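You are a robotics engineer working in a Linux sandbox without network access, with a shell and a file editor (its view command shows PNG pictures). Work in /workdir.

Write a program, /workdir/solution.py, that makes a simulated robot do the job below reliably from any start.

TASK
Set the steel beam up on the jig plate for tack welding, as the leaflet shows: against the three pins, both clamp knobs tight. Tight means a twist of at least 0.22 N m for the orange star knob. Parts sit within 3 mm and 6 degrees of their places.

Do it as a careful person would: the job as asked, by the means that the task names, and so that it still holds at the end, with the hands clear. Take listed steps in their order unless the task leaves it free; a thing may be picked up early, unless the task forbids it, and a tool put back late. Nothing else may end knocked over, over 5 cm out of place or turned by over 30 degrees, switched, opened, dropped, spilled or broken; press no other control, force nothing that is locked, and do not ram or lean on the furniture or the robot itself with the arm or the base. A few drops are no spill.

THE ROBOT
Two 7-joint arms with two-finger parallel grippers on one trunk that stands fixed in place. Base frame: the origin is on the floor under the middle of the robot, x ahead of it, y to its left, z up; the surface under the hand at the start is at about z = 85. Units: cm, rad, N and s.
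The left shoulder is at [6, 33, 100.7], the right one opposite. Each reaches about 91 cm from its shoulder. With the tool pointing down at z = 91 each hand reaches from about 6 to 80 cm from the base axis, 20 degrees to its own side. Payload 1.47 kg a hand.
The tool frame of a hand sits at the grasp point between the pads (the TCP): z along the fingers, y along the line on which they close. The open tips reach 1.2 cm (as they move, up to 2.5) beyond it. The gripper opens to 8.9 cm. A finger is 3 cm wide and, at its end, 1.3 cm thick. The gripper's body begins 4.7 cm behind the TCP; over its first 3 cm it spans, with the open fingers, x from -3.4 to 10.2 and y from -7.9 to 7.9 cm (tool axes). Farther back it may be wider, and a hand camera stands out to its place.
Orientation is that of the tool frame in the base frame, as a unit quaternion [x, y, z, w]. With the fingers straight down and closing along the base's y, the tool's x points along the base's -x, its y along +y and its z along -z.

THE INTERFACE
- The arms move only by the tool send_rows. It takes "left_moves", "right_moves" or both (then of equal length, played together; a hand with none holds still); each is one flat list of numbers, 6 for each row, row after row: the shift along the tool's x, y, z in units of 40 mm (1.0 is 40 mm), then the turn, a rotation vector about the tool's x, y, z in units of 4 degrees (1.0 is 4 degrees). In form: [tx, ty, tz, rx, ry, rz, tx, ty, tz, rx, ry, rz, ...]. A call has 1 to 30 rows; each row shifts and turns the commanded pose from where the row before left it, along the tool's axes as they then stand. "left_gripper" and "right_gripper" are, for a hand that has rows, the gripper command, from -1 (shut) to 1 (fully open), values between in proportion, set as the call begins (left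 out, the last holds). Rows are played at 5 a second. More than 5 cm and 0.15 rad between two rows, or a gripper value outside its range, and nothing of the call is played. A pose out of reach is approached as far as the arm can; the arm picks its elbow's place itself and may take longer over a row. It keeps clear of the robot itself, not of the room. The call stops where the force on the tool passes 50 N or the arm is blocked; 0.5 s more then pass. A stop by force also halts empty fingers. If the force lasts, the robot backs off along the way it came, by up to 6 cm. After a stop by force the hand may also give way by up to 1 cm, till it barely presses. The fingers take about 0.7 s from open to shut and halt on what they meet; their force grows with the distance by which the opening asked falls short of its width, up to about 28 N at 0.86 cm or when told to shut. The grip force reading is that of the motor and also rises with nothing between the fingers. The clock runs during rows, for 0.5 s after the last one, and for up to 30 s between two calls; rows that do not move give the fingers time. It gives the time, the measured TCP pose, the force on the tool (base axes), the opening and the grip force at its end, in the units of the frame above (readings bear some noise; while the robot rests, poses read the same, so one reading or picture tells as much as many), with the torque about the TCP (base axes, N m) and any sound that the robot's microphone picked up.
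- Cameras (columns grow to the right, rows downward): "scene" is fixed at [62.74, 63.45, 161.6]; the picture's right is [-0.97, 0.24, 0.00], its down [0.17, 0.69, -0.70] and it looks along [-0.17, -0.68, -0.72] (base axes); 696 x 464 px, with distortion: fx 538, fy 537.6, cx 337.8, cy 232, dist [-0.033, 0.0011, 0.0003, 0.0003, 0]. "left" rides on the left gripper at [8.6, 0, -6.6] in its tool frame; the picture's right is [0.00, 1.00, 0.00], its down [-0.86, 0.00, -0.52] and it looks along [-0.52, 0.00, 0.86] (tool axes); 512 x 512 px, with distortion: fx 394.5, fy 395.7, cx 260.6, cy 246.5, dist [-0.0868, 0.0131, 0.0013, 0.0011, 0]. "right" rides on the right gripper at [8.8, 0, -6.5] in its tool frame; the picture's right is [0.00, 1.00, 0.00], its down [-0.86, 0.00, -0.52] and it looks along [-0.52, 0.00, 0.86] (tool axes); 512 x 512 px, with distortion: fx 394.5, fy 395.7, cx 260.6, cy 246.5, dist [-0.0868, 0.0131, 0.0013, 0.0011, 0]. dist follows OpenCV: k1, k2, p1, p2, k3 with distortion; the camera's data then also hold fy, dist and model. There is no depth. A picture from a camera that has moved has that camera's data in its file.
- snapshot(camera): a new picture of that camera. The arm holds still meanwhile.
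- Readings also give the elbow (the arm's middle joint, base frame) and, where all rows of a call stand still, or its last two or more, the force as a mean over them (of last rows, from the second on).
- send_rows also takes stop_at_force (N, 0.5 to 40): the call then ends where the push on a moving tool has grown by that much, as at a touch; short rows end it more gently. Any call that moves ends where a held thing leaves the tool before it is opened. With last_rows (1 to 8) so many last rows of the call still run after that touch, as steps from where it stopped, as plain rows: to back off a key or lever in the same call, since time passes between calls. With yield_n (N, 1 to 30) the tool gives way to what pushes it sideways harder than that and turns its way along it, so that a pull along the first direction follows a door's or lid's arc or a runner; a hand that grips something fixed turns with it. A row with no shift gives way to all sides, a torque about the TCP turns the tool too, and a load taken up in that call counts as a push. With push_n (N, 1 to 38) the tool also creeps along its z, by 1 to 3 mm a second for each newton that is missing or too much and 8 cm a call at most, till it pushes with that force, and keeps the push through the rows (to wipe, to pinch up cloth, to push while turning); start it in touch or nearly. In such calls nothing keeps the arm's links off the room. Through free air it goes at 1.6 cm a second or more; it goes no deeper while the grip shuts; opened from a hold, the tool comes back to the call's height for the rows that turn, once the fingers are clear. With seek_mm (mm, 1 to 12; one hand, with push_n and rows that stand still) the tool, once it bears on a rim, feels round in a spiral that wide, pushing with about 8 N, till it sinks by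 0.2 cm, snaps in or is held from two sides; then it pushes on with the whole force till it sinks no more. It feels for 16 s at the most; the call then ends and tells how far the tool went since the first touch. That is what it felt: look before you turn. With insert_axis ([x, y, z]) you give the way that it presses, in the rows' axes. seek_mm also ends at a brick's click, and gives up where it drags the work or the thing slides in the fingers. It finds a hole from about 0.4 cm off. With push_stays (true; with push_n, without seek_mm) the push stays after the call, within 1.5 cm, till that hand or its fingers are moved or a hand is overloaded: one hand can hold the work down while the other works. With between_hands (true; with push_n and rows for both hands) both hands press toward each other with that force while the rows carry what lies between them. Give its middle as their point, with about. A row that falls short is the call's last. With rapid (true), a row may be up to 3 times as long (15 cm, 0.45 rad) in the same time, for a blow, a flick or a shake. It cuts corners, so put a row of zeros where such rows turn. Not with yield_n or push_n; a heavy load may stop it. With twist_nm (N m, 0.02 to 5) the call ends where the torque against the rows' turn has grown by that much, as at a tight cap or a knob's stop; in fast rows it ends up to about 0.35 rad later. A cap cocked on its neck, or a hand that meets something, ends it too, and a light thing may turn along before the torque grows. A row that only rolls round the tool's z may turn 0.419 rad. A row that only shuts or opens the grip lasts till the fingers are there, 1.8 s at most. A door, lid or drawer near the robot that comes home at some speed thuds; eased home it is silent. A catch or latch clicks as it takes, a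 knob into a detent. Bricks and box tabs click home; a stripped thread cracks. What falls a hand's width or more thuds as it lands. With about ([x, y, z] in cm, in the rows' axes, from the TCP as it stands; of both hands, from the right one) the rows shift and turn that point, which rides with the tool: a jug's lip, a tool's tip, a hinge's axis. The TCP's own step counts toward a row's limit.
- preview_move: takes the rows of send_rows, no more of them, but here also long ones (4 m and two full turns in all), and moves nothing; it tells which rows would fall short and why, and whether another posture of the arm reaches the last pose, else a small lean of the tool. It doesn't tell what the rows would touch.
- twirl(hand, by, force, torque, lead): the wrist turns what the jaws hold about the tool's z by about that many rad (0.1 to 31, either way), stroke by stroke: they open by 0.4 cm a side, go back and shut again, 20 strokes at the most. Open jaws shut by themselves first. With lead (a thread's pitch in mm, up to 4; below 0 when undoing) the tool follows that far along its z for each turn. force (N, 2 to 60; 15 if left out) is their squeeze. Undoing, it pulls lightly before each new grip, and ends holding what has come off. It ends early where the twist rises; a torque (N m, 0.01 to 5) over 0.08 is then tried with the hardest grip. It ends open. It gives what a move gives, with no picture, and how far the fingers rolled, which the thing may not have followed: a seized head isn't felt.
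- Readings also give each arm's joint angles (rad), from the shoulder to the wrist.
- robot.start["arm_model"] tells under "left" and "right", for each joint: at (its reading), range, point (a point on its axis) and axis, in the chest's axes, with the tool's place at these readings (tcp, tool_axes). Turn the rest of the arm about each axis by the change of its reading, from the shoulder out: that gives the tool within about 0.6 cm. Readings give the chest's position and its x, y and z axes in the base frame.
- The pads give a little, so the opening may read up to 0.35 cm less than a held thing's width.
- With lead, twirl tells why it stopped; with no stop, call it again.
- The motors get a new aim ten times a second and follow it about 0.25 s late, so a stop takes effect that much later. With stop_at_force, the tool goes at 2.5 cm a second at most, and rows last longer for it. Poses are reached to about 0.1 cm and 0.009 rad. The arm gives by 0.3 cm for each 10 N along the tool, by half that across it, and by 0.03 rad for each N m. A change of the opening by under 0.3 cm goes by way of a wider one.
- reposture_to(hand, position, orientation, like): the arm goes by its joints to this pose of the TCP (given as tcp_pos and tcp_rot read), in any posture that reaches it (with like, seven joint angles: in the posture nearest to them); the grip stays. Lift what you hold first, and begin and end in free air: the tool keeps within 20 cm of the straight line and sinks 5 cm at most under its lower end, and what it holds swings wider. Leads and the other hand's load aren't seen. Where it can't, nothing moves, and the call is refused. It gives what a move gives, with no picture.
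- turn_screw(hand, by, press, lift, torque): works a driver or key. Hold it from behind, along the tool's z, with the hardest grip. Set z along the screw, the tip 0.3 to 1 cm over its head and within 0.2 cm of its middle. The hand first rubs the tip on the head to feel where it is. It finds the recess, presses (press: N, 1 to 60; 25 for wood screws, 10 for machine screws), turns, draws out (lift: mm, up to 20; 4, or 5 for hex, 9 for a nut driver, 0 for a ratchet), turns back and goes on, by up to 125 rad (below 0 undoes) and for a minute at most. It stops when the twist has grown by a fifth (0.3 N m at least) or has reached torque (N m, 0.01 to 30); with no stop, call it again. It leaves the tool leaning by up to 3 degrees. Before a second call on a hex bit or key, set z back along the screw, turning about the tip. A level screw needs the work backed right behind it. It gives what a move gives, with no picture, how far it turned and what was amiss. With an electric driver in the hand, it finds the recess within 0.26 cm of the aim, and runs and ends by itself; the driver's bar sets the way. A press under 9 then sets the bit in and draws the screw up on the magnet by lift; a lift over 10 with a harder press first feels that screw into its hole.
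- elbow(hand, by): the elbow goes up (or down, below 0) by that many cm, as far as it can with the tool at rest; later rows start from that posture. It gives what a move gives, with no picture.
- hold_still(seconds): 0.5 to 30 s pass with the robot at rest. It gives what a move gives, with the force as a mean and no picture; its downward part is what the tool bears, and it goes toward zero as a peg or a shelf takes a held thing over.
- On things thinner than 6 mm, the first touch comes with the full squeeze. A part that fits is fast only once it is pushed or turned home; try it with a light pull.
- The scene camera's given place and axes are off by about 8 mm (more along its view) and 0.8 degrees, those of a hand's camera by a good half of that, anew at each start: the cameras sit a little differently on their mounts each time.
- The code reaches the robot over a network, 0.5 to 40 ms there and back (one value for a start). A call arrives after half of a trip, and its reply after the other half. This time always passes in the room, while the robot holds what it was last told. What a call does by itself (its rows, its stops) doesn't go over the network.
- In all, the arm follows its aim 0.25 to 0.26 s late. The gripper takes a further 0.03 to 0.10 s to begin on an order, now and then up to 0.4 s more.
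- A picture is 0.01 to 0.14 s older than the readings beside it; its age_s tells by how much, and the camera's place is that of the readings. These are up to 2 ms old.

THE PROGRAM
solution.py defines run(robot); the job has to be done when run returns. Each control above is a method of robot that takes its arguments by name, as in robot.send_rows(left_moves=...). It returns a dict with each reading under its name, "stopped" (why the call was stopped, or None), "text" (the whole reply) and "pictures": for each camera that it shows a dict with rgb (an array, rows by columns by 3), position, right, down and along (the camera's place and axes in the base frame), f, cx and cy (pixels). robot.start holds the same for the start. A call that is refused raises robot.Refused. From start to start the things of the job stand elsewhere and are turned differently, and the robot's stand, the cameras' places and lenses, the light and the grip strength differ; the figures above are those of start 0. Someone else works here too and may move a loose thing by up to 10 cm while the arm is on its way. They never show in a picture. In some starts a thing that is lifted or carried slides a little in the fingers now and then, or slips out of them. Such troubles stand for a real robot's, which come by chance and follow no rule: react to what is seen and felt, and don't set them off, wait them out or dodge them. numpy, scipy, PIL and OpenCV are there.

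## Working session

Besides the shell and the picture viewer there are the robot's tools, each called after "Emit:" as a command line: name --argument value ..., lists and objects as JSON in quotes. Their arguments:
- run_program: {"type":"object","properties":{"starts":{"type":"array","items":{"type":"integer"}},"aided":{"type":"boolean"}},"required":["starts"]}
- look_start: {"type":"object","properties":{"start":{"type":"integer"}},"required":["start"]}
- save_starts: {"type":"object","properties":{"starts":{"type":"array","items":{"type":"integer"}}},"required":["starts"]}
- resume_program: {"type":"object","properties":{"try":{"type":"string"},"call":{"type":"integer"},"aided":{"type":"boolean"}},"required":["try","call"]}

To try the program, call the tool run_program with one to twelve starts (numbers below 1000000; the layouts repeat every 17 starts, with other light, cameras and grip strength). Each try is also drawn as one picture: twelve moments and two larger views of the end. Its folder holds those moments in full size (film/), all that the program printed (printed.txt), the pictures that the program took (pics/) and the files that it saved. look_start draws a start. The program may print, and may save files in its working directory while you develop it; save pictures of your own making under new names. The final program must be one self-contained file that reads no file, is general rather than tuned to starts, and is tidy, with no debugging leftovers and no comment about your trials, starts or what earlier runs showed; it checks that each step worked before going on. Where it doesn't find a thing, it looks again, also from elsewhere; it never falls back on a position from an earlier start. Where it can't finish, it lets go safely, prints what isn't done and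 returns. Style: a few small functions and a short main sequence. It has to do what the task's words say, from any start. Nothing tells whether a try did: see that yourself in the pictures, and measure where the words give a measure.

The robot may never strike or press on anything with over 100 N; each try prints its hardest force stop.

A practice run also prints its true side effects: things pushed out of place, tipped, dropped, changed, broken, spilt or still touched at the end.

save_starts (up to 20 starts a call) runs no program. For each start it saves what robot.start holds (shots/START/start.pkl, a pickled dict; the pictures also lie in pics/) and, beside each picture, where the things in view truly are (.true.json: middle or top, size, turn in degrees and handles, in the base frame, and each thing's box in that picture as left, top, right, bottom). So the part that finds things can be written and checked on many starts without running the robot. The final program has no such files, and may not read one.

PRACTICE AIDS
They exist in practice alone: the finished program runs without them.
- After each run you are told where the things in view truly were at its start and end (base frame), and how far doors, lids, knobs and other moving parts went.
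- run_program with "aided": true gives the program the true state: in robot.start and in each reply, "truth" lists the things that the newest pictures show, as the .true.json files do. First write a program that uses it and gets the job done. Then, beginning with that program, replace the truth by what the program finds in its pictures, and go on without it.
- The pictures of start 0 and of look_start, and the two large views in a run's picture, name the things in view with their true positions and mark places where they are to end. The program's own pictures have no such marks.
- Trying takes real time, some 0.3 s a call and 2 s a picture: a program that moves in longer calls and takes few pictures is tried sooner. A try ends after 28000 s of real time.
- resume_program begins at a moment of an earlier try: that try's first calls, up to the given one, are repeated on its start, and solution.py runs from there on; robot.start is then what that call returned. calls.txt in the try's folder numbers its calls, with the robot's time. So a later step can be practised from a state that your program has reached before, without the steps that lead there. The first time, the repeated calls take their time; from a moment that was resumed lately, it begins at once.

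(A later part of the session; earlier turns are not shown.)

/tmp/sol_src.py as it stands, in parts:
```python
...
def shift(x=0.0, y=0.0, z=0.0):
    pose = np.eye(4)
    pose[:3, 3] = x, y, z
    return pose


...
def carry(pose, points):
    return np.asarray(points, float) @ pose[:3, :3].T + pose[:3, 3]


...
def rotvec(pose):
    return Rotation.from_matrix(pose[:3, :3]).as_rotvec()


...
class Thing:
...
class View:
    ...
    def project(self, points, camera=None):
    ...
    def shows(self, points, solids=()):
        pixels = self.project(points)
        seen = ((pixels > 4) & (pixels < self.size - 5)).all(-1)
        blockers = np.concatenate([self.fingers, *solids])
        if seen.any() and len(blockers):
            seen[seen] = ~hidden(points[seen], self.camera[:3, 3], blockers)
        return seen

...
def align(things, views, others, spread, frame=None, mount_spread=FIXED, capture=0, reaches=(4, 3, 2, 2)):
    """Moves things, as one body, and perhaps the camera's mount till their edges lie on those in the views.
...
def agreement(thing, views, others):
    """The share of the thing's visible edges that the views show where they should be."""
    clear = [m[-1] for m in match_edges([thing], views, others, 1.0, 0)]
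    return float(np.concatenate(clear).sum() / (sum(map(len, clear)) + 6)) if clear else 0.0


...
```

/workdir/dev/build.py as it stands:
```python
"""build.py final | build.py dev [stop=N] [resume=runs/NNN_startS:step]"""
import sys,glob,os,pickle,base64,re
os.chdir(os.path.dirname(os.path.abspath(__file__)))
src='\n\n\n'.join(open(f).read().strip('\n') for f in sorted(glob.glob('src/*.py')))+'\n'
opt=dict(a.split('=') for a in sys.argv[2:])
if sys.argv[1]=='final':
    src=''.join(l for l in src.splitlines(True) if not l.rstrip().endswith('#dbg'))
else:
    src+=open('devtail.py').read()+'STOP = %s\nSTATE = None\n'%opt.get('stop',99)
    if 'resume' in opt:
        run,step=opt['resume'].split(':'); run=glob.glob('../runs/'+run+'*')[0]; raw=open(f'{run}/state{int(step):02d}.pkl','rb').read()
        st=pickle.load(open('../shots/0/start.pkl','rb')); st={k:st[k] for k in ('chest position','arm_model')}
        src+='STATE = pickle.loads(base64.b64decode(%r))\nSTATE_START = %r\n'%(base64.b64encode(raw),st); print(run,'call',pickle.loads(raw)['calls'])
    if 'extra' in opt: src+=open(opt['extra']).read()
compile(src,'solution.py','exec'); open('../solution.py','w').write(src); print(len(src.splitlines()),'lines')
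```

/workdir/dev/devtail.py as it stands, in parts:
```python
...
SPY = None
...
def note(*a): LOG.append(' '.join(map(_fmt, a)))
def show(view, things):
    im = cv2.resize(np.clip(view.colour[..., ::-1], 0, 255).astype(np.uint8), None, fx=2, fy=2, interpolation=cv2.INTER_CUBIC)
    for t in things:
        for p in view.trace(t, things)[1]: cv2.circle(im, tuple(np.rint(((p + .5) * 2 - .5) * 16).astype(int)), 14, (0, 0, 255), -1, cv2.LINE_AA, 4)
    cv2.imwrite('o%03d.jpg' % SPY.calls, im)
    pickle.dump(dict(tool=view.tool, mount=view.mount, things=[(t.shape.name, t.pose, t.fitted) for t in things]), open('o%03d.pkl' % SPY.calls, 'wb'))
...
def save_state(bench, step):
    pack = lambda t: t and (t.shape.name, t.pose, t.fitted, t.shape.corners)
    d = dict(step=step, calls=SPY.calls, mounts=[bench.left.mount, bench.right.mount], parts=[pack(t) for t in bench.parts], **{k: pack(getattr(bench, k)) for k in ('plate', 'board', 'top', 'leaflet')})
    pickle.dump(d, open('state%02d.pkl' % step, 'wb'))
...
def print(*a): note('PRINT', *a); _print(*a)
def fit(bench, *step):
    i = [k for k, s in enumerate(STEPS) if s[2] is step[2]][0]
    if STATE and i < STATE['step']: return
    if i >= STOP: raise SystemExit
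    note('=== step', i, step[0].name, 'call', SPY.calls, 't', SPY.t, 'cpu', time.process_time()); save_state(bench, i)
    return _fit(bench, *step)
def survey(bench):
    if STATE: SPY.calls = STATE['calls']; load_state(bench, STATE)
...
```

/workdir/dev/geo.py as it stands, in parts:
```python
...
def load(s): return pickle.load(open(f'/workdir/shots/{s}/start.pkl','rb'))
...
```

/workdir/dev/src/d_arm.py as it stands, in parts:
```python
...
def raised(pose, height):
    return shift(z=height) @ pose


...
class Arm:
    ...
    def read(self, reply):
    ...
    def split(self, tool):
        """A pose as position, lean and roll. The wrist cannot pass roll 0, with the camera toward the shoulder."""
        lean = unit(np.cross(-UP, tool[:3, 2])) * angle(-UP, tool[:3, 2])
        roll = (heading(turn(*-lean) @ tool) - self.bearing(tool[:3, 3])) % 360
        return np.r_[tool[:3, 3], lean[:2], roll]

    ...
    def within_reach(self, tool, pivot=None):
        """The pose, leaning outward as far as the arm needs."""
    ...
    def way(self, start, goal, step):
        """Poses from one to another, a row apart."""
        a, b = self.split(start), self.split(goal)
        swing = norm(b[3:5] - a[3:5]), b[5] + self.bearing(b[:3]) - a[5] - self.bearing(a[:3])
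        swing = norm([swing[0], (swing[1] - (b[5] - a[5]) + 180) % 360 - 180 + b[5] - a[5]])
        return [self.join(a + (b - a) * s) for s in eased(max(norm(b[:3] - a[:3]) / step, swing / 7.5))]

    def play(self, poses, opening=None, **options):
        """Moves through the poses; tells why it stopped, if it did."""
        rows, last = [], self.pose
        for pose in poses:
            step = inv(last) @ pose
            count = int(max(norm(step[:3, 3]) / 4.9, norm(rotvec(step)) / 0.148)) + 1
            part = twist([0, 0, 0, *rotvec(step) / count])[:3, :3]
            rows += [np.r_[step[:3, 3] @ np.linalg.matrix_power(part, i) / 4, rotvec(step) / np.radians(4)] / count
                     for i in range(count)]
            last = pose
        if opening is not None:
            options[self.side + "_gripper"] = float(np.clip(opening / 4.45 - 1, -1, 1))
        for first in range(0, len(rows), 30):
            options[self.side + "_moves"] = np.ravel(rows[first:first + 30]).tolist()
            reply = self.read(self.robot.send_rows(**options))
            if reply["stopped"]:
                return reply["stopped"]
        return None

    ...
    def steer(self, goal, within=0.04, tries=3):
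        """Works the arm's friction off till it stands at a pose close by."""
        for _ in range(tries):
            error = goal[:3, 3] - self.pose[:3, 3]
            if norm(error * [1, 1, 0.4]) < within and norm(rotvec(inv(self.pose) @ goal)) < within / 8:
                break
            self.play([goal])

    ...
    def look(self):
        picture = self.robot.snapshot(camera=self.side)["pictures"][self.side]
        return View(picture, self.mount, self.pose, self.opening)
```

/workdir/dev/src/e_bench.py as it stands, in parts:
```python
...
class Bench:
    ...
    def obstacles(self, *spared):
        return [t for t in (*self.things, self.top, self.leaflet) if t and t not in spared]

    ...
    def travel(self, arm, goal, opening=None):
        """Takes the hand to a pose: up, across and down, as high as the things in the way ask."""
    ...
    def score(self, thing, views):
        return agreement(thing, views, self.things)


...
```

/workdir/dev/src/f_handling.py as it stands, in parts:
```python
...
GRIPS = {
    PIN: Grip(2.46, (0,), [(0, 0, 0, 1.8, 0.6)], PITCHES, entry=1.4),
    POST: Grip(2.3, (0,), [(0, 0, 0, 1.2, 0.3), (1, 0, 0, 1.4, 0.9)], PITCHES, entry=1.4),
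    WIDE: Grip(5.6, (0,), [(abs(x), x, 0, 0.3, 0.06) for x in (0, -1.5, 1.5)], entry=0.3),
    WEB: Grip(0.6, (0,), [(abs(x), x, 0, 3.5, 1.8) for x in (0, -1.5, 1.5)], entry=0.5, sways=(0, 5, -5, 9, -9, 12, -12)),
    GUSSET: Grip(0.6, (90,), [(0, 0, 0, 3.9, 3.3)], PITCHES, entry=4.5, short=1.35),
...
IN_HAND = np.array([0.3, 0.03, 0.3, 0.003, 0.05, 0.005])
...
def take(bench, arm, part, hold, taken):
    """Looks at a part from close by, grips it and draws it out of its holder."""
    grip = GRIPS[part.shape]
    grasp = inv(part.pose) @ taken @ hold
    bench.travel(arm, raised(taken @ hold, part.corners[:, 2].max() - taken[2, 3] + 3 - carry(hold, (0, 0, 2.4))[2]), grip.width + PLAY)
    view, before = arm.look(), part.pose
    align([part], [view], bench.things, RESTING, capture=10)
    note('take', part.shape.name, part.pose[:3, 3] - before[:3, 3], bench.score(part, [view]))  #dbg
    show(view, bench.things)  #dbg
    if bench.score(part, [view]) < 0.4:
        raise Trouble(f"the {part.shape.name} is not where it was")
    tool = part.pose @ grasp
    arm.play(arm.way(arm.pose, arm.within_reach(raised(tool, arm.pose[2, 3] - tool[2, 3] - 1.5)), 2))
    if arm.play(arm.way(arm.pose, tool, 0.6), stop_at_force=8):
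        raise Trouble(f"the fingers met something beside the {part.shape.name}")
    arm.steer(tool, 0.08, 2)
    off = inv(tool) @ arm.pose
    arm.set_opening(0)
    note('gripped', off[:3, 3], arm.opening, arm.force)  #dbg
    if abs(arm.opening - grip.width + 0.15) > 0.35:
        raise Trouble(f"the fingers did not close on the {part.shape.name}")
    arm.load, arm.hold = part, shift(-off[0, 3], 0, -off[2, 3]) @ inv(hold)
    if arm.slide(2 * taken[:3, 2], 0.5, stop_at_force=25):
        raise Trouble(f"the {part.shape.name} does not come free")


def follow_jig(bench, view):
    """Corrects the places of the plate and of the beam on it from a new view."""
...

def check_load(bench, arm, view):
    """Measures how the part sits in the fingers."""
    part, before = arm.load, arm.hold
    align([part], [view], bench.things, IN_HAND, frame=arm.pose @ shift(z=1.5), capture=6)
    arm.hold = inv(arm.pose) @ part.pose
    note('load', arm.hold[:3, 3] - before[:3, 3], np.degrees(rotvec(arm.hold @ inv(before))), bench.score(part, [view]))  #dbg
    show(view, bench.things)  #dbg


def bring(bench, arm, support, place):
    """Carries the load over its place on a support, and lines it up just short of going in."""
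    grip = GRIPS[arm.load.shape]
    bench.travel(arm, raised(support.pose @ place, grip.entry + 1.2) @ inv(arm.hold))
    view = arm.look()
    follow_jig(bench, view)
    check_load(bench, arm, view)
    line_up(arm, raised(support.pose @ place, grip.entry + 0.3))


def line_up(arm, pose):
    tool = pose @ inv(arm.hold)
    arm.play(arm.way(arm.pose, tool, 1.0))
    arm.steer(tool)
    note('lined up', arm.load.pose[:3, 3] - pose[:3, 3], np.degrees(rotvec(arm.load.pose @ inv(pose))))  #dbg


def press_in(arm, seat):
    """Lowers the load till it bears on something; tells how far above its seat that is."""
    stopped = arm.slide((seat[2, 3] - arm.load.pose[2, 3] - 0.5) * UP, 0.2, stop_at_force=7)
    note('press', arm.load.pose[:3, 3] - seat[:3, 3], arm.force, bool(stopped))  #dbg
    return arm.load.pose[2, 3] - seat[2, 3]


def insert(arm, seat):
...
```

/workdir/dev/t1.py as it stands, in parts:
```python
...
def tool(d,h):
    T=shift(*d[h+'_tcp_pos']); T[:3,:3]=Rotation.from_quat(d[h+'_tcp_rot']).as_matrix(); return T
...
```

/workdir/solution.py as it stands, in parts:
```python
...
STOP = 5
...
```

```bash
cd /workdir; sed -n '/=== step 0/,$p' runs/009*/log.txt | cut -c1-250 | sed 's/ J\[[^]]*\]//; s/ T\[[^]]*\]//; s/send_rows //'
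```

```text
=== step 0 locating pin call 17 t 39.60 cpu 19.34
plan locating pin 0.04 ([40.92 14.81 89.98  0.    0.   87.48] [64.39 23.17 89.98  0.    0.   81.93])
travel 0 7
      #18 t50.5 n7 {'left_gripper': -0.17752808988764046} p[40.94, 14.79, 95.23] F[-0.4, 0.5, -0.2] w3.71 e129 
      #19 snapshot [36.71, 7.35, 101.9] age 0.024
take locating pin [-0.    0.01  0.  ] 0.86
      #20 t51.9 n2 {} p[40.84, 14.76, 93.83] F[0.4, 0.1, -1.0] w3.71 e129 
      #21 t54.2 n8 {'stop_at_force': 8} p[41.05, 14.88, 90.11] F[0.4, 0.2, -0.4] w3.71 e130 
      #22 t54.9 n1 {} p[40.91, 14.9, 89.99] F[0.6, -0.8, -0.5] w3.71 e130 
      #23 t55.9 n1 {'left_gripper': -1.0} p[40.92, 14.89, 90.01] F[0.2, 0.0, 0.1] w2.49 e130 
gripped [-0.06  0.05 -0.01] 2.49 [0.2 0.  0.1]
      #24 t57.2 n4 {'stop_at_force': 25} p[40.84, 14.87, 92.01] F[0.4, -0.8, -0.6] w2.49 e129 
travel 4 16
      #25 t61.1 n16 {} p[64.41, 23.17, 92.63] F[0.2, -0.4, -1.6] w2.49 e122 
      #26 snapshot [61.83, 14.93, 99.29] age 0.028
follow jig plate [0.05 0.07 0.  ] -0.02 0.74
load [-0.11  0.   -0.02] [-0.01 -1.64  0.  ] 0.67
      #27 t62.5 n3 {} p[64.56, 23.34, 91.69] F[0.4, 0.5, -1.2] w2.49 e122 
      #28 t63.2 n1 {} p[64.46, 23.31, 91.53] F[-0.1, 0.2, -1.6] w2.49 e122 
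      #29 t64.0 n1 {} p[64.32, 23.3, 91.71] F[0.1, -0.2, -0.7] w2.49 e122 
      #30 t64.7 n1 {} p[64.57, 23.29, 91.68] F[0.1, 0.4, -1.1] w2.49 e122 
lined up [0.14 0.02 0.01] [ 0.22 -0.2   0.08]
      #31 t66.7 n12 {'stop_at_force': 7} p[64.52, 23.32, 91.08] F[-1.7, 2.1, 2.5] w2.49 e122 stopped in row 7 (left hand): touch
press [0.08 0.05 1.11] [-1.7  2.1  2.5] True
      #32 t70.1 n3 {'push_n': 10, 'seek_mm': 4, 'insert_axis': [-0.024397434142217435, -0.0005216458025001005, 0.9997022022047031]} p[64.4, 23.34, 89.91] F[-1.0, 0.9, -0.2] w2.49 e1
seek [-0.02  0.09 -0.06] [-1.   0.9 -0.2]
      #33 t71.5 n3 {'stop_at_force': 7} p[64.41, 23.34, 89.91] F[-0.1, -0.8, 0.5] w2.49 e122 stopped in row 3 (left hand): touch
press [-0.    0.09 -0.06] [-0.1 -0.8  0.5] True
      #34 t72.4 n1 {'left_gripper': -0.17752808988764046} p[64.41, 23.34, 89.91] F[-0.6, -0.1, -0.4] w3.60 e122 
      #35 t73.7 n4 {} p[64.42, 23.37, 93.92] F[0.4, 0.1, -1.0] w3.60 e123 
      #36 snapshot [61.78, 15.26, 100.74] age 0.022
confirm locating pin [ 0.09 -0.04 -0.02] [ 0.18 -0.04 -0.  ] 0.78
=== step 1 locating pin call 36 t 73.70 cpu 20.87
plan locating pin 0.02 ([44.89 18.78 89.98  0.    0.   80.06] [57.69 30.64 89.98  0.    0.   74.98])
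travel 0 6
      #37 t76.3 n6 {'left_gripper': -0.17752808988764046} p[44.51, 18.79, 95.36] F[0.5, 0.9, 0.0] w3.60 e129 
      #38 snapshot [40.17, 11.39, 102.04] age 0.027
take locating pin [-0.03 -0.    0.  ] 0.83
      #39 t77.4 n2 {} p[45.03, 18.85, 93.85] F[-0.4, 0.3, 0.9] w3.60 e130 
      #40 t79.7 n8 {'stop_at_force': 8} p[45.01, 18.79, 90.04] F[0.1, 0.2, 0.1] w3.60 e130 
      #41 t80.4 n1 {} p[44.84, 18.67, 89.92] F[0.3, 0.2, -0.4] w3.60 e130 
      #42 t81.1 n1 {} p[44.86, 18.8, 89.94] F[1.0, -0.7, 0.5] w3.60 e130 
      #43 t82.1 n1 {'left_gripper': -1.0} p[44.87, 18.78, 90.05] F[0.3, -1.1, -0.6] w2.47 e130 
gripped [-0.02  0.01  0.04] 2.47 [ 0.3 -1.1 -0.6]
      #44 t83.4 n4 {'stop_at_force': 25} p[45.14, 18.74, 91.99] F[0.6, -0.3, -1.0] w2.47 e130 
travel 4 13
      #45 t86.6 n13 {} p[57.56, 30.77, 92.49] F[0.4, 0.5, -1.6] w2.47 e127 
      #46 snapshot [54.89, 22.59, 99.2] age 0.036
follow jig plate [-0.03 -0.06  0.  ] 0.15 0.75
load [-0.15  0.    0.15] [-0.    1.86 -0.  ] 0.55
      #47 t87.8 n2 {} p[57.55, 30.31, 91.81] F[-1.2, -0.2, -1.0] w2.47 e127 
      #48 t88.5 n1 {} p[57.63, 30.25, 91.81] F[0.1, -0.1, -1.2] w2.47 e126 
      #49 t89.2 n1 {} p[57.56, 30.42, 91.73] F[1.2, 0.3, -0.7] w2.47 e127 
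      #50 t90.0 n1 {} p[57.67, 30.35, 91.83] F[-0.2, 0.7, -1.2] w2.47 e126 
lined up [0.08 0.03 0.05] [ 0.23 -0.25  0.5 ]
      #51 t91.8 n12 {'stop_at_force': 7} p[57.62, 30.45, 91.11] F[-0.4, 1.8, 0.3] w2.47 e126 stopped in row 6 (left hand): touch
press [0.03 0.14 1.03] [-0.4  1.8  0.3] True
      #52 t95.0 n3 {'push_n': 10, 'seek_mm': 4, 'insert_axis': [0.040391626725656465, 0.0025398385973536552, 0.99918069722666]} p[57.64, 30.57, 89.97] F[0.2, 0.9, 0.2] w2.47 e127 t
seek [ 0.04  0.2  -0.12] [0.2 0.9 0.2]
      #53 t96.2 n2 {'stop_at_force': 7} p[57.66, 30.57, 89.97] F[-0.2, 0.0, -0.1] w2.47 e127 stopped in row 2 (left hand): touch
press [ 0.06  0.19 -0.12] [-0.2  0.  -0.1] True
      #54 t97.1 n1 {'left_gripper': -0.17752808988764046} p[57.66, 30.57, 89.97] F[0.3, 0.7, 0.5] w3.58 e127 
      #55 t98.5 n4 {} p[57.61, 30.45, 93.93] F[-0.3, 1.3, 0.6] w3.58 e128 
      #56 snapshot [55.02, 22.13, 100.43] age 0.036
confirm locating pin [ 0.02 -0.03 -0.01] [0.09 0.01 0.  ] 0.75
=== step 2 locating pin call 56 t 98.50 cpu 22.14
plan locating pin 0.03 ([48.86 22.75 89.98  0.    0.   73.42] [71.49 22.87 89.98  0.    0.   66.3 ])
travel 0 4
      #57 t100.7 n4 {'left_gripper': -0.17752808988764046} p[48.85, 23.01, 95.18] F[0.5, 0.2, -0.3] w3.58 e130 
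      #58 snapshot [44.52, 15.51, 101.86] age 0.042
take locating pin [-0.04 -0.06  0.  ] 0.83
      #59 t101.8 n2 {} p[48.81, 22.61, 93.7] F[-1.0, -0.5, 0.2] w3.58 e130 
      #60 t104.0 n8 {'stop_at_force': 8} p[48.86, 22.73, 89.99] F[0.3, 0.4, -0.5] w3.58 e130 
      #61 t105.0 n1 {'left_gripper': -1.0} p[48.87, 22.75, 90.0] F[-0.1, 0.5, 0.3] w2.49 e130 
gripped [-0.05 -0.01 -0.01] 2.49 [-0.1  0.5  0.3]
      #62 t106.3 n4 {'stop_at_force': 25} p[48.89, 22.54, 91.91] F[-0.1, -0.2, -1.3] w2.49 e130 
travel 4 15
      #63 t110.0 n15 {} p[71.3, 23.04, 92.62] F[0.1, -0.3, -0.9] w2.49 e117 
      #64 snapshot [66.67, 15.77, 99.3] age 0.034
follow jig plate [-0.06  0.01  0.  ] -0.02 0.68
load [-0.1  -0.01 -0.03] [ 0.02 -1.82  0.  ] 0.68
      #65 t111.3 n3 {} p[71.65, 23.03, 91.75] F[0.0, 0.7, -1.1] w2.49 e116 
      #66 t112.1 n1 {} p[71.47, 22.84, 91.7] F[-0.2, 0.2, -1.0] w2.49 e116 
      #67 t112.8 n1 {} p[71.36, 22.87, 91.68] F[-0.1, 0.1, -2.0] w2.49 e116 
      #68 t113.6 n1 {} p[71.45, 22.94, 91.58] F[0.3, 0.9, -1.4] w2.49 e116 
lined up [ 0.02  0.04 -0.08] [ 0.32 -0.22  0.16]
      #69 t116.8 n11 {'stop_at_force': 7} p[71.49, 23.02, 89.93] F[4.3, 1.6, -1.6] w2.49 e116 stopped in row 11 (left hand): touch
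press [ 0.08  0.13 -0.03] [ 4.3  1.6 -1.6] True
      #70 t118.1 n1 {'left_gripper': -0.17752808988764046} p[71.49, 23.01, 89.94] F[-0.2, -0.3, -0.5] w3.59 e116 
      #71 t119.5 n4 {} p[71.5, 23.03, 93.81] F[0.0, -0.5, -0.3] w3.59 e116 
      #72 snapshot [66.98, 15.91, 100.71] age 0.055
confirm locating pin [ 0.02  0.01 -0.04] [ 0.05 -0.09  0.  ] 0.84
=== step 3 wide flange call 72 t 119.50 cpu 23.52
plan wide flange 0.80 ([59.49  2.16 90.01  0.    0.   74.92] [ 64.01  29.53  89.11  -0.     0.   135.91])
travel 2 11
      #73 t122.7 n11 {'left_gripper': 0.5280898876404494} p[59.33, 2.16, 93.71] F[-0.5, -0.3, 0.7] w6.79 e121 
      #74 snapshot [53.2, -3.91, 100.34] age 0.034
take wide flange [-0.05  0.06  0.  ] 0.77
      #75 t123.8 n2 {} p[59.53, 2.19, 92.4] F[1.0, 0.1, -0.1] w6.79 e121 
      #76 t125.6 n6 {'stop_at_force': 8} p[59.26, 2.22, 89.93] F[0.5, -0.5, -0.4] w6.79 e120 
      #77 t126.3 n1 {} p[59.45, 2.22, 89.98] F[0.8, -0.8, 0.8] w6.79 e120 
      #78 t127.8 n1 {'left_gripper': -1.0} p[59.45, 2.2, 90.0] F[0.0, 0.3, 0.6] w5.60 e120 
gripped [-0.01 -0.    0.03] 5.60 [0.  0.3 0.6]
      #79 t129.1 n4 {'stop_at_force': 25} p[59.46, 2.18, 91.98] F[-0.4, 0.4, -3.7] w5.60 e121 
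travel 4 19
      #80 t133.6 n19 {} p[64.21, 30.34, 90.72] F[-0.5, -0.1, -4.4] w5.60 e121 
      #81 snapshot [69.99, 23.95, 97.42] age 0.048
follow jig plate [ 0.04 -0.04  0.  ] -0.10 0.51
load [ 0.01 -0.03 -0.11] [ 0.03 -0.3   0.11] 0.72
      #82 t135.1 n3 {} p[64.05, 29.86, 89.59] F[-0.2, -0.2, -3.9] w5.60 e120 
      #83 t135.8 n1 {} p[63.99, 30.02, 89.54] F[-0.8, 0.2, -3.8] w5.60 e120 
      #84 t136.5 n1 {} p[64.1, 30.17, 89.54] F[0.7, 0.3, -5.0] w5.60 e120 
      #85 t137.3 n1 {} p[63.97, 29.95, 89.62] F[0.5, -0.7, -4.2] w5.60 e120 
lined up [-0.06 -0.11  0.05] [0.29 0.03 0.12]
      #86 t139.1 n6 {'stop_at_force': 7} p[63.9, 30.02, 89.09] F[0.8, 0.4, -2.2] w5.60 e120 stopped in row 6 (left hand): touch
press [-0.11  0.52  0.12] [ 0.8  0.4 -2.2] True
      #87 t139.8 n1 {} p[64.0, 30.02, 89.1] F[0.0, -0.2, -4.2] w5.60 e120 
      #88 t141.9 n9 {'stop_at_force': 5} p[63.75, 29.79, 89.15] F[0.9, 0.4, -3.8] w5.60 e120 stopped in row 8 (left hand): touch
slide [0.3  3.46 0.18] [ 0.9  0.4 -3.8] True
      #89 t144.0 n9 {'stop_at_force': 5} p[63.93, 29.56, 89.09] F[0.3, 2.2, -4.4] w5.60 e120 stopped in row 7 (left hand): touch
slide [0.01 3.48 0.12] [ 0.3  2.2 -4.4] True
      #90 t144.9 n1 {'left_gripper': 0.5280898876404494} p[63.95, 29.52, 89.13] F[-0.5, 0.4, 0.4] w6.76 e120 
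      #91 t146.0 n3 {} p[63.95, 29.47, 91.67] F[-0.3, -0.8, 0.0] w6.76 e121 
      #92 snapshot [69.8, 23.12, 98.35] age 0.026
confirm wide flange [-0.1  -0.01 -0.06] [0.22 0.51 0.08] 0.90
=== step 4 web call 92 t 146.00 cpu 24.70
plan web 0.42 ([54.67  7.   90.18  0.    0.   73.05] [ 64.05  29.5   91.78  -0.     0.   135.84])
travel 2 18
      #93 t150.6 n18 {'left_gripper': -0.5955056179775282} p[54.62, 7.05, 96.28] F[0.1, -0.2, 0.3] w1.84 e126 
      #94 snapshot [48.54, 0.98, 102.96] age 0.051
take web [-0.04  0.01  0.  ] 0.68
      #95 t151.8 n2 {} p[54.72, 7.02, 94.8] F[-0.2, 0.4, -0.3] w1.84 e126 
      #96 t154.3 n9 {'stop_at_force': 8} p[54.66, 7.01, 90.34] F[-0.1, 0.2, 0.2] w1.84 e125 
      #97 t155.2 n1 {'left_gripper': -1.0} p[54.65, 7.01, 90.35] F[-0.2, 0.5, 0.5] w0.62 e125 
gripped [-0.02 -0.03 -0.16] 0.62 [-0.2  0.5  0.5]
      #98 t156.6 n4 {'stop_at_force': 25} p[54.61, 7.01, 92.28] F[-0.2, -0.4, -4.1] w0.62 e125 
travel 4 19
      #99 t161.1 n19 {} p[63.93, 29.4, 93.55] F[-0.6, -0.5, -3.5] w0.62 e122 
      #100 snapshot [69.76, 23.04, 100.23] age 0.042
follow jig plate [ 0.02 -0.01  0.  ] -0.00 0.66
follow wide flange [-0.07  0.05  0.  ] 0.40 0.59
load [ 0.03  0.01 -0.1 ] [ 0.05 -0.5   0.06] 0.64
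      #101 t162.6 n3 {} p[63.9, 29.73, 92.67] F[0.4, 0.2, -3.7] w0.62 e122 
      #102 t163.3 n1 {} p[64.0, 29.75, 92.69] F[0.7, -0.4, -2.7] w0.62 e121 
      #103 t164.1 n1 {} p[63.88, 29.63, 92.56] F[0.4, 0.2, -4.0] w0.62 e121 
      #104 t164.8 n1 {} p[63.88, 29.63, 92.74] F[0.4, 0.9, -3.5] w0.62 e121 
lined up [-0.05  0.03  0.1 ] [ 0.26 -0.01  0.02]
      #105 t167.1 n8 {'stop_at_force': 7} p[63.94, 29.64, 91.81] F[-0.2, 0.0, -2.8] w0.62 e120 stopped in row 8 (left hand): touch
press [ 0.01  0.05 -0.03] [-0.2  0.  -2.8] True
      #106 t168.0 n1 {'left_gripper': -0.5955056179775282} p[63.95, 29.63, 91.82] F[0.5, 0.4, -0.1] w1.79 e120 
      #107 t169.6 n5 {} p[63.98, 29.66, 96.44] F[0.6, -0.1, -0.1] w1.79 e122 
      #108 snapshot [69.86, 23.36, 103.15] age 0.053
confirm web [-0.01  0.1  -0.06] [ 0.56  0.26 -0.01] 0.77
end t 169.60 calls 108 real 316.54 cpu 25.95
```

```bash
cd /workdir/dev; cat > sheet.py <<'E'
import sys,cv2,glob,numpy as np
run=glob.glob('/workdir/runs/'+sys.argv[1]+'*')[0]; box=[int(x) for x in sys.argv[2].split(',')]; ims=[]
for c in sys.argv[3:]:
    im=cv2.imread(f'{run}/o{int(c):03d}.jpg')[box[1]:box[3],box[0]:box[2]]; im=(255*(im/255.)**.7).astype(np.uint8); cv2.putText(im,c,(5,20),0,.7,(0,255,0),2); ims.append(im)
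n=max(1,min(len(ims),2000//ims[0].shape[1]))
while len(ims)%n: ims.append(ims[0]*0)
cv2.imwrite('/workdir/pics/a.png',np.vstack([np.hstack(ims[i:i+n]) for i in range(0,len(ims),n)]))
E
python sheet.py 009 270,380,770,1000 26 46 100
```

```text
(no output)
```

View /workdir/pics/a.png

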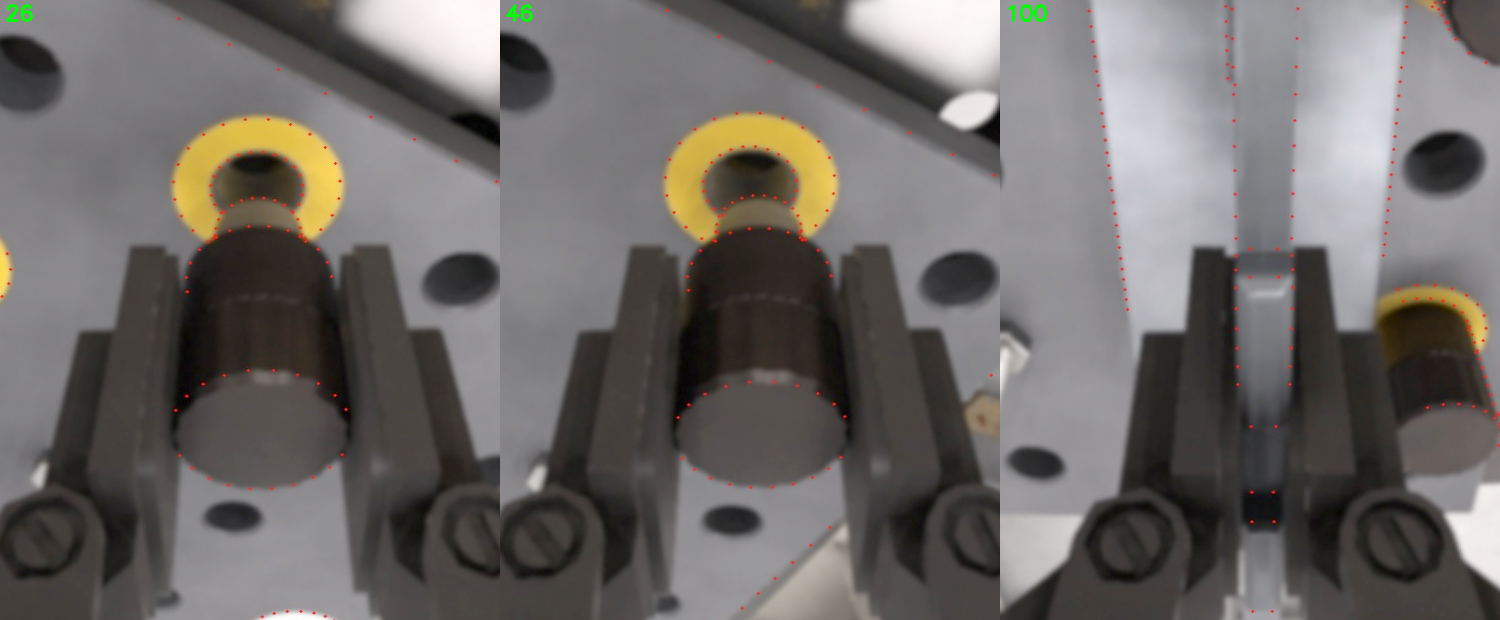

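```bash
cd /workdir/dev; python - <<'E'
p='devtail.py'; s=open(p).read()
s=s.replace("""    if i >= STOP: raise SystemExit
    note('=== step', i, step[0].name, 'call', SPY.calls, 't', SPY.t, 'cpu', time.process_time()); save_state(bench, i)
""","""    note('=== step', i, step[0].name, 'call', SPY.calls, 't', SPY.t, 'cpu', time.process_time()); save_state(bench, i)
    if i >= STOP: raise SystemExit
""")
open(p,'w').write(s)
p='src/f_handling.py'; s=open(p).read()
a=s.index('def check_load'); b=s.index('def press_in')
s=s[:a]+'''def check_load(bench, arm, view):
    """Measures how the part sits in the fingers, in case it has slid."""
    part = arm.load
    seen = Thing(part.shape, part.pose)
    align([seen], [view], bench.obstacles(part), IN_HAND, frame=arm.pose @ shift(z=1.5), capture=6)
    change = norm(view.project(seen.corners) - view.project(part.corners), axis=1)[view.shows(part.corners)].mean()
    d = inv(arm.pose) @ seen.pose  #dbg
    note('load', d[:3, 3] - arm.hold[:3, 3], np.degrees(rotvec(d @ inv(arm.hold))), 'px', change, bench.score(part, [view]), agreement(seen, [view], bench.obstacles(part)))  #dbg
    show(view, bench.things)  #dbg
    if change > 4:
        part.pose, arm.hold = seen.pose, inv(arm.pose) @ seen.pose


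def bring(bench, arm, support, place):
    """Carries the load over its place on a support, and lines it up just short of going in."""
    grip = GRIPS[arm.load.shape]
    bench.travel(arm, raised(support.pose @ place, grip.entry + 1.3) @ inv(arm.hold))
    view = arm.look()
    follow_jig(bench, view)
    check_load(bench, arm, view)
    line_up(arm, raised(support.pose @ place, grip.entry))


def line_up(arm, pose):
    """Comes down on a pose in short steps, each of which takes out what the arm's friction left over."""
    for height in (0.85, 0.55, 0.3, 0.2, 0.15):
        arm.play([raised(pose, height) @ inv(arm.hold)])
        if height < 0.6 and norm((arm.load.pose - pose)[:2, 3]) < 0.06:
            break
    note('lined up', arm.load.pose[:3, 3] - pose[:3, 3], np.degrees(rotvec(arm.load.pose @ inv(pose))))  #dbg


'''+s[b:]
s=s.replace('''    arm.play(arm.way(arm.pose, arm.within_reach(raised(tool, arm.pose[2, 3] - tool[2, 3] - 1.5)), 2))
''','''    if norm(part.centre - carry(before, part.shape.centre)) > 0.2:
        arm.play(arm.way(arm.pose, arm.within_reach(raised(tool, arm.pose[2, 3] - tool[2, 3] - 1)), 2))
''').replace("arm.steer(tool, 0.08, 2)","arm.steer(tool, 0.12, 2)")
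open(p,'w').write(s)
E
cat > lg <<'E'
#!/bin/bash
# lg run from to : log with calls ; lg run : notes only
f=$(ls /workdir/runs/$1*/log.txt)
if [ -z "$2" ]; then grep -v '^      #\|^travel' $f | cut -c1-200; else sed -n "/$2/,/${3:-^end t}/p" $f | grep -v ' snapshot ' | sed 's/ J\[[^]]*\]//; s/send_rows //; s/^ *//; s/\(\.[0-9][0-9]\)[0-9][0-9]*/\1/g; s/left_gripper/g/' | cut -c1-${4:-220}; fi
E
chmod +x lg; python build.py dev resume=009:4
```

```text
../runs/009_start13 call 92
1162 lines
```

Emit:
resume_program --try "runs/009_start13" --call 92

```text
start 13: the program ran to its end; ended at 299 s after 89 calls; force stops 0; side effects: none; picture: runs/010_start13/film.png
truly, at the start (base frame, cm): jig plate middle [66.5, 31.9, 87.8], turned 132.0 degrees; black locating pin middle [48.8, 22.6, 87.8], turned -135.0 degrees; black locating pin middle [44.8, 18.7, 87.8], turned -135.0 degrees; black locating pin middle [40.9, 14.7, 87.8], turned -135.0 degrees; wide flange middle [59.4, 2.1, 88.2], turned -135.0 degrees; notched web middle [54.6, 6.9, 88.2], turned -135.0 degrees; blued gusset middle [49.5, -7.1, 87.6], turned -45.0 degrees; blued gusset middle [46.0, -10.6, 87.6], turned -45.0 degrees; narrow flange middle [51.1, 10.4, 88.2], turned -135.0 degrees; silver heel post middle [69.6, 11.9, 87.1], turned -85.0 degrees; gold clamp strap middle [41.4, 1.0, 88.2], turned -135.0 degrees; silver heel post middle [64.1, 14.4, 87.1], turned 147.0 degrees; gold clamp strap middle [37.9, -2.5, 88.2], turned -135.0 degrees; orange star knob middle [35.9, 9.3, 88.3], turned -135.0 degrees; orange star knob middle [31.1, 4.5, 88.3], turned -135.0 degrees; jig parts board middle [47.7, 5.3, 86.7], turned -135.0 degrees
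truly, at the end (base frame, cm): jig plate middle [66.5, 31.9, 87.8], turned 132.0 degrees; black locating pin middle [71.5, 22.8, 87.7], turned -126.0 degrees; black locating pin middle [57.6, 30.5, 87.7], turned -126.0 degrees; black locating pin middle [64.4, 23.1, 87.7], turned -124.0 degrees; wide flange middle [64.0, 29.5, 87.2], turned -47.0 degrees; notched web middle [64.0, 29.4, 89.7], turned -47.0 degrees; blued gusset middle [69.0, 24.0, 89.7], turned 43.0 degrees; blued gusset middle [59.0, 34.9, 89.7], turned 43.0 degrees; narrow flange middle [51.1, 10.4, 88.2], turned -135.0 degrees; silver heel post middle [68.7, 40.7, 87.6], turned -57.0 degrees; gold clamp strap middle [41.4, 1.0, 88.2], turned -135.0 degrees; silver heel post middle [75.4, 33.3, 87.6], turned 160.0 degrees; gold clamp strap middle [52.5, 13.1, 88.3], turned -158.0 degrees; orange star knob middle [35.9, 9.3, 88.3], turned -135.0 degrees; orange star knob middle [31.1, 4.5, 88.3], turned -135.0 degrees; jig parts board middle [47.7, 5.3, 86.7], turned -135.0 degrees
 "solution.py", line 985, in bring
    bench.travel(arm, raised(support.pose @ place, grip.entry + 1.3) @ inv(arm.hold))
    ~~~~~~~~~~~~^^^^^^^^^^^^^^^^^^^^^^^^^^^^^^^^^^^^^^^^^^^^^^^^^^^^^^^^^^^^^^^^^^^^^
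  File "solution.py", line 705, in travel
    raise Trouble(stopped)
<run_path>.Trouble: stopped in row 16 (left hand): the held thing left the tool; the commanded pose is now the measured one

end t 299.00 calls 181 real 263.59 cpu 9.23
```

```bash
cd /workdir; dev/lg 010
```

```text
=== step 4 web call 92 t 0 cpu 0.99
plan web 0.42 ([54.67  7.   90.18  0.    0.   73.05] [ 64.05  29.5   91.78  -0.     0.   135.84])
take web [-0.07  0.01  0.  ] 0.72
gripped [-0.01  0.    0.07] 0.60 [ 1.4 -0.5  1.5]
follow jig plate [ 0.01 -0.01  0.  ] 0.02 0.81
follow wide flange [-0.08 -0.01  0.  ] 0.14 0.63
load [ 0.05  0.   -0.07] [ 0.02 -0.22 -0.09] px 1.80 0.56 0.64
lined up [-0.    0.02  0.26] [0.26 0.01 0.09]
press [ 0.01  0.02 -0.13] [ 0.1  0.5 -1.6] True
confirm web [ 0.    0.07 -0.09] [ 0.19  0.61 -0.03] 0.86
=== step 5 gusset call 107 t 179.30 cpu 2.19
plan gusset 1.64 ([ 45.84 -10.39  91.25  -5.26  -4.62 178.73] [ 58.82  34.74  93.45   4.73  -5.16 220.64])
take gusset [-0.06  0.03  0.  ] 0.81
gripped [ 0.04  0.01 -0.11] 0.61 [-0.9 -0.9 -0.4]
follow jig plate [0.   0.01 0.  ] -0.06 0.80
follow wide flange [ 0.08 -0.    0.  ] -0.04 0.84
load [ 0.04  0.   -0.02] [0.   0.24 0.01] px 0.62 0.47 0.45
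lined up [-0.    0.06  0.36] [ 0.3  -0.13 -0.3 ]
press [-0.11  0.05 -0.29] [-0.6 -0.4 -1.2] False
confirm gusset [-0.05  0.11 -0.  ] [ 0.93 -0.13 -0.42] 0.85
=== step 6 gusset call 122 t 203.50 cpu 3.19
plan gusset 1.69 ([ 49.4   -6.84  91.25  -5.18  -4.71 174.83] [ 68.83  23.91  93.45   4.73  -5.16 230.73])
take gusset [-0.1   0.02  0.  ] 0.79
gripped [ 0.05 -0.01 -0.01] 0.60 [ 0.3 -0.2  0.3]
follow jig plate [-0.01  0.03  0.  ] 0.12 0.86
follow wide flange [-0.02  0.02  0.  ] -0.02 0.88
load [-0.13  0.02 -0.08] [-0.03 -0.33  0.06] px 3.88 0.46 0.53
lined up [-0.    0.04  0.59] [ 0.06 -0.24  0.32]
press [-0.09  0.17  1.03] [ 0.1 -0.1  0.2] True
seek [ 0.14 -0.08  0.95] [-0.2 -0.2  2. ]
press [ 0.13 -0.14 -0.48] [-0.5  0.2 -1. ] False
confirm gusset [ 0.06 -0.03  0.01] [ 0.2   0.82 -0.11] 0.84
=== step 7 heel post call 138 t 233.60 cpu 4.33
plan heel post 1.11 ([ 64.24  14.49  89.09  -0.    -0.   242.65] [ 75.46  33.31  89.69  -0.    -0.   237.21])
take heel post [-0.12 -0.06  0.  ] 0.70
gripped [-0.05  0.06 -0.04] 2.24 [-0.7  0.   1. ]
follow jig plate [ 0.01 -0.05  0.  ] 0.24 0.80
follow wide flange [ 0.08 -0.05  0.  ] 0.07 0.77
load [ 0.04  0.   -0.23] [-0.03 -1.72 -0.  ] px 4.28 0.26 0.63
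lined up [-0.16 -0.07  0.12] [-0.09 -0.18  0.2 ]
press [-0.04 -0.03  0.17] [-0.2  1.   0.2] True
confirm heel post [-0.05  0.01 -0.  ] [ 0.35 -0.58  0.  ] 0.77
=== step 8 heel post call 154 t 255.80 cpu 7.09
plan heel post 0.49 ([ 69.79  11.97  89.09  -0.    -0.   243.26] [ 68.68  40.65  89.69  -0.    -0.   245.75])
take heel post [-0.2  -0.13  0.  ] 0.74
gripped [ 0.06  0.01 -0.04] 2.28 [0.6 0.2 0. ]
follow jig plate [-0.02  0.04  0.  ] -0.47 0.76
follow wide flange [-0.04  0.02  0.  ] 0.64 0.69
load [-0.01  0.01 -0.18] [ 0.03 -2.02  0.  ] px 4.12 0.20 0.68
lined up [-0.03  0.06  0.11] [ 0.34 -0.12 -0.05]
press [ 0.02 -0.06  1.18] [-0.4 -0.2 -0.3] True
seek [-0.05 -0.02  0.05] [ 0.5  0.  -0.1]
press [-0.06 -0.04  0.05] [-0.2 -0.6  0.9] True
confirm heel post [-0.03  0.05 -0.01] [ 0.1  -0.41  0.  ] 0.75
=== step 9 clamp strap call 174 t 283.50 cpu 8.61
plan clamp strap 0.86 ([ 37.95  -2.48  90.29  -0.     0.   183.  ] [72.42 30.5  90.89  0.    0.   44.39])
take clamp strap [-0.1   0.08  0.  ] 0.67
gripped [ 0.03 -0.07 -0.06] 2.18 [-1.5  0.7  0.5]
Traceback (most recent call last):
  File "solution.py", line 1154, in run
    try: _run(SPY)
         ~~~~^^^^^
  File "solution.py", line 1097, in run
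    fit(bench, *step)
    ~~~^^^^^^^^^^^^^^
  File "solution.py", line 1146, in fit
    return _fit(bench, *step)
  File "solution.py", line 1087, in fit
    bring(bench, arm, support, place)
    ~~~~~^^^^^^^^^^^^^^^^^^^^^^^^^^^^
  File "solution.py", line 985, in bring
    bench.travel(arm, raised(support.pose @ place, grip.entry + 1.3) @ inv(arm.hold))
    ~~~~~~~~~~~~^^^^^^^^^^^^^^^^^^^^^^^^^^^^^^^^^^^^^^^^^^^^^^^^^^^^^^^^^^^^^^^^^^^^^
  File "solution.py", line 705, in travel
    raise Trouble(stopped)
<run_path>.Trouble: stopped in row 16 (left hand): the held thing left the tool; the commanded pose is now the measured one

end t 299.00 calls 181 real 263.59 cpu 9.23
```

```bash
cd /workdir; dev/lg 010 '=== step 9' Traceback; ls runs/010*/film; python -c "
import cv2
im=cv2.imread('runs/010_start13/film.png'); print(im.shape)"
```

```text
=== step 9 clamp strap call 174 t 283.50 cpu 8.61
plan clamp strap 0.86 ([ 37.95  -2.48  90.29  -0.     0.   183.  ] [72.42 30.5  90.89  0.    0.   44.39])
travel 2 21
#175 t289.4 n21 {'g': -0.24} p[37.66, -2.61, 94.89] F[0.0, -0.2, 0.1] T[-0.01, 0.01, 0.03] w3.40 e128 
take clamp strap [-0.1   0.08  0.  ] 0.67
#177 t292.2 n9 {'stop_at_force': 8} p[38.04, -2.33, 90.46] F[-0.2, -0.4, -0.7] T[-0.01, 0.0, -0.01] w3.40 e127 
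#178 t292.9 n1 {} p[37.92, -2.37, 90.35] F[0.8, -0.4, 0.5] T[0.01, -0.01, 0.0] w3.40 e127 
#179 t293.8 n1 {'g': -1.0} p[37.9, -2.4, 90.37] F[-1.5, 0.7, 0.5] T[-0.04, -0.05, -0.01] w2.18 e127 
gripped [ 0.03 -0.07 -0.06] 2.18 [-1.5  0.7  0.5]
#180 t295.2 n4 {'stop_at_force': 25} p[37.92, -2.38, 92.28] F[0.3, 0.2, -1.3] T[0.0, 0.02, 0.0] w2.18 e128 
travel 4 23
#181 t299.0 n23 {} p[61.23, 20.05, 97.82] F[-0.8, 1.0, -1.8] T[-0.19, -0.01, 0.02] w0.01 e125 stopped in row 16 (left hand): the held thing left the tool; the commanded pose is now the measured one
Traceback (most recent call last):
00_0s.png
01_25s.png
02_50s.png
03_67s.png
04_87s.png
05_111s.png
06_127s.png
07_152s.png
08_183s.png
09_219s.png
10_260s.png
11_299s.png
(1000, 1280, 3)
```

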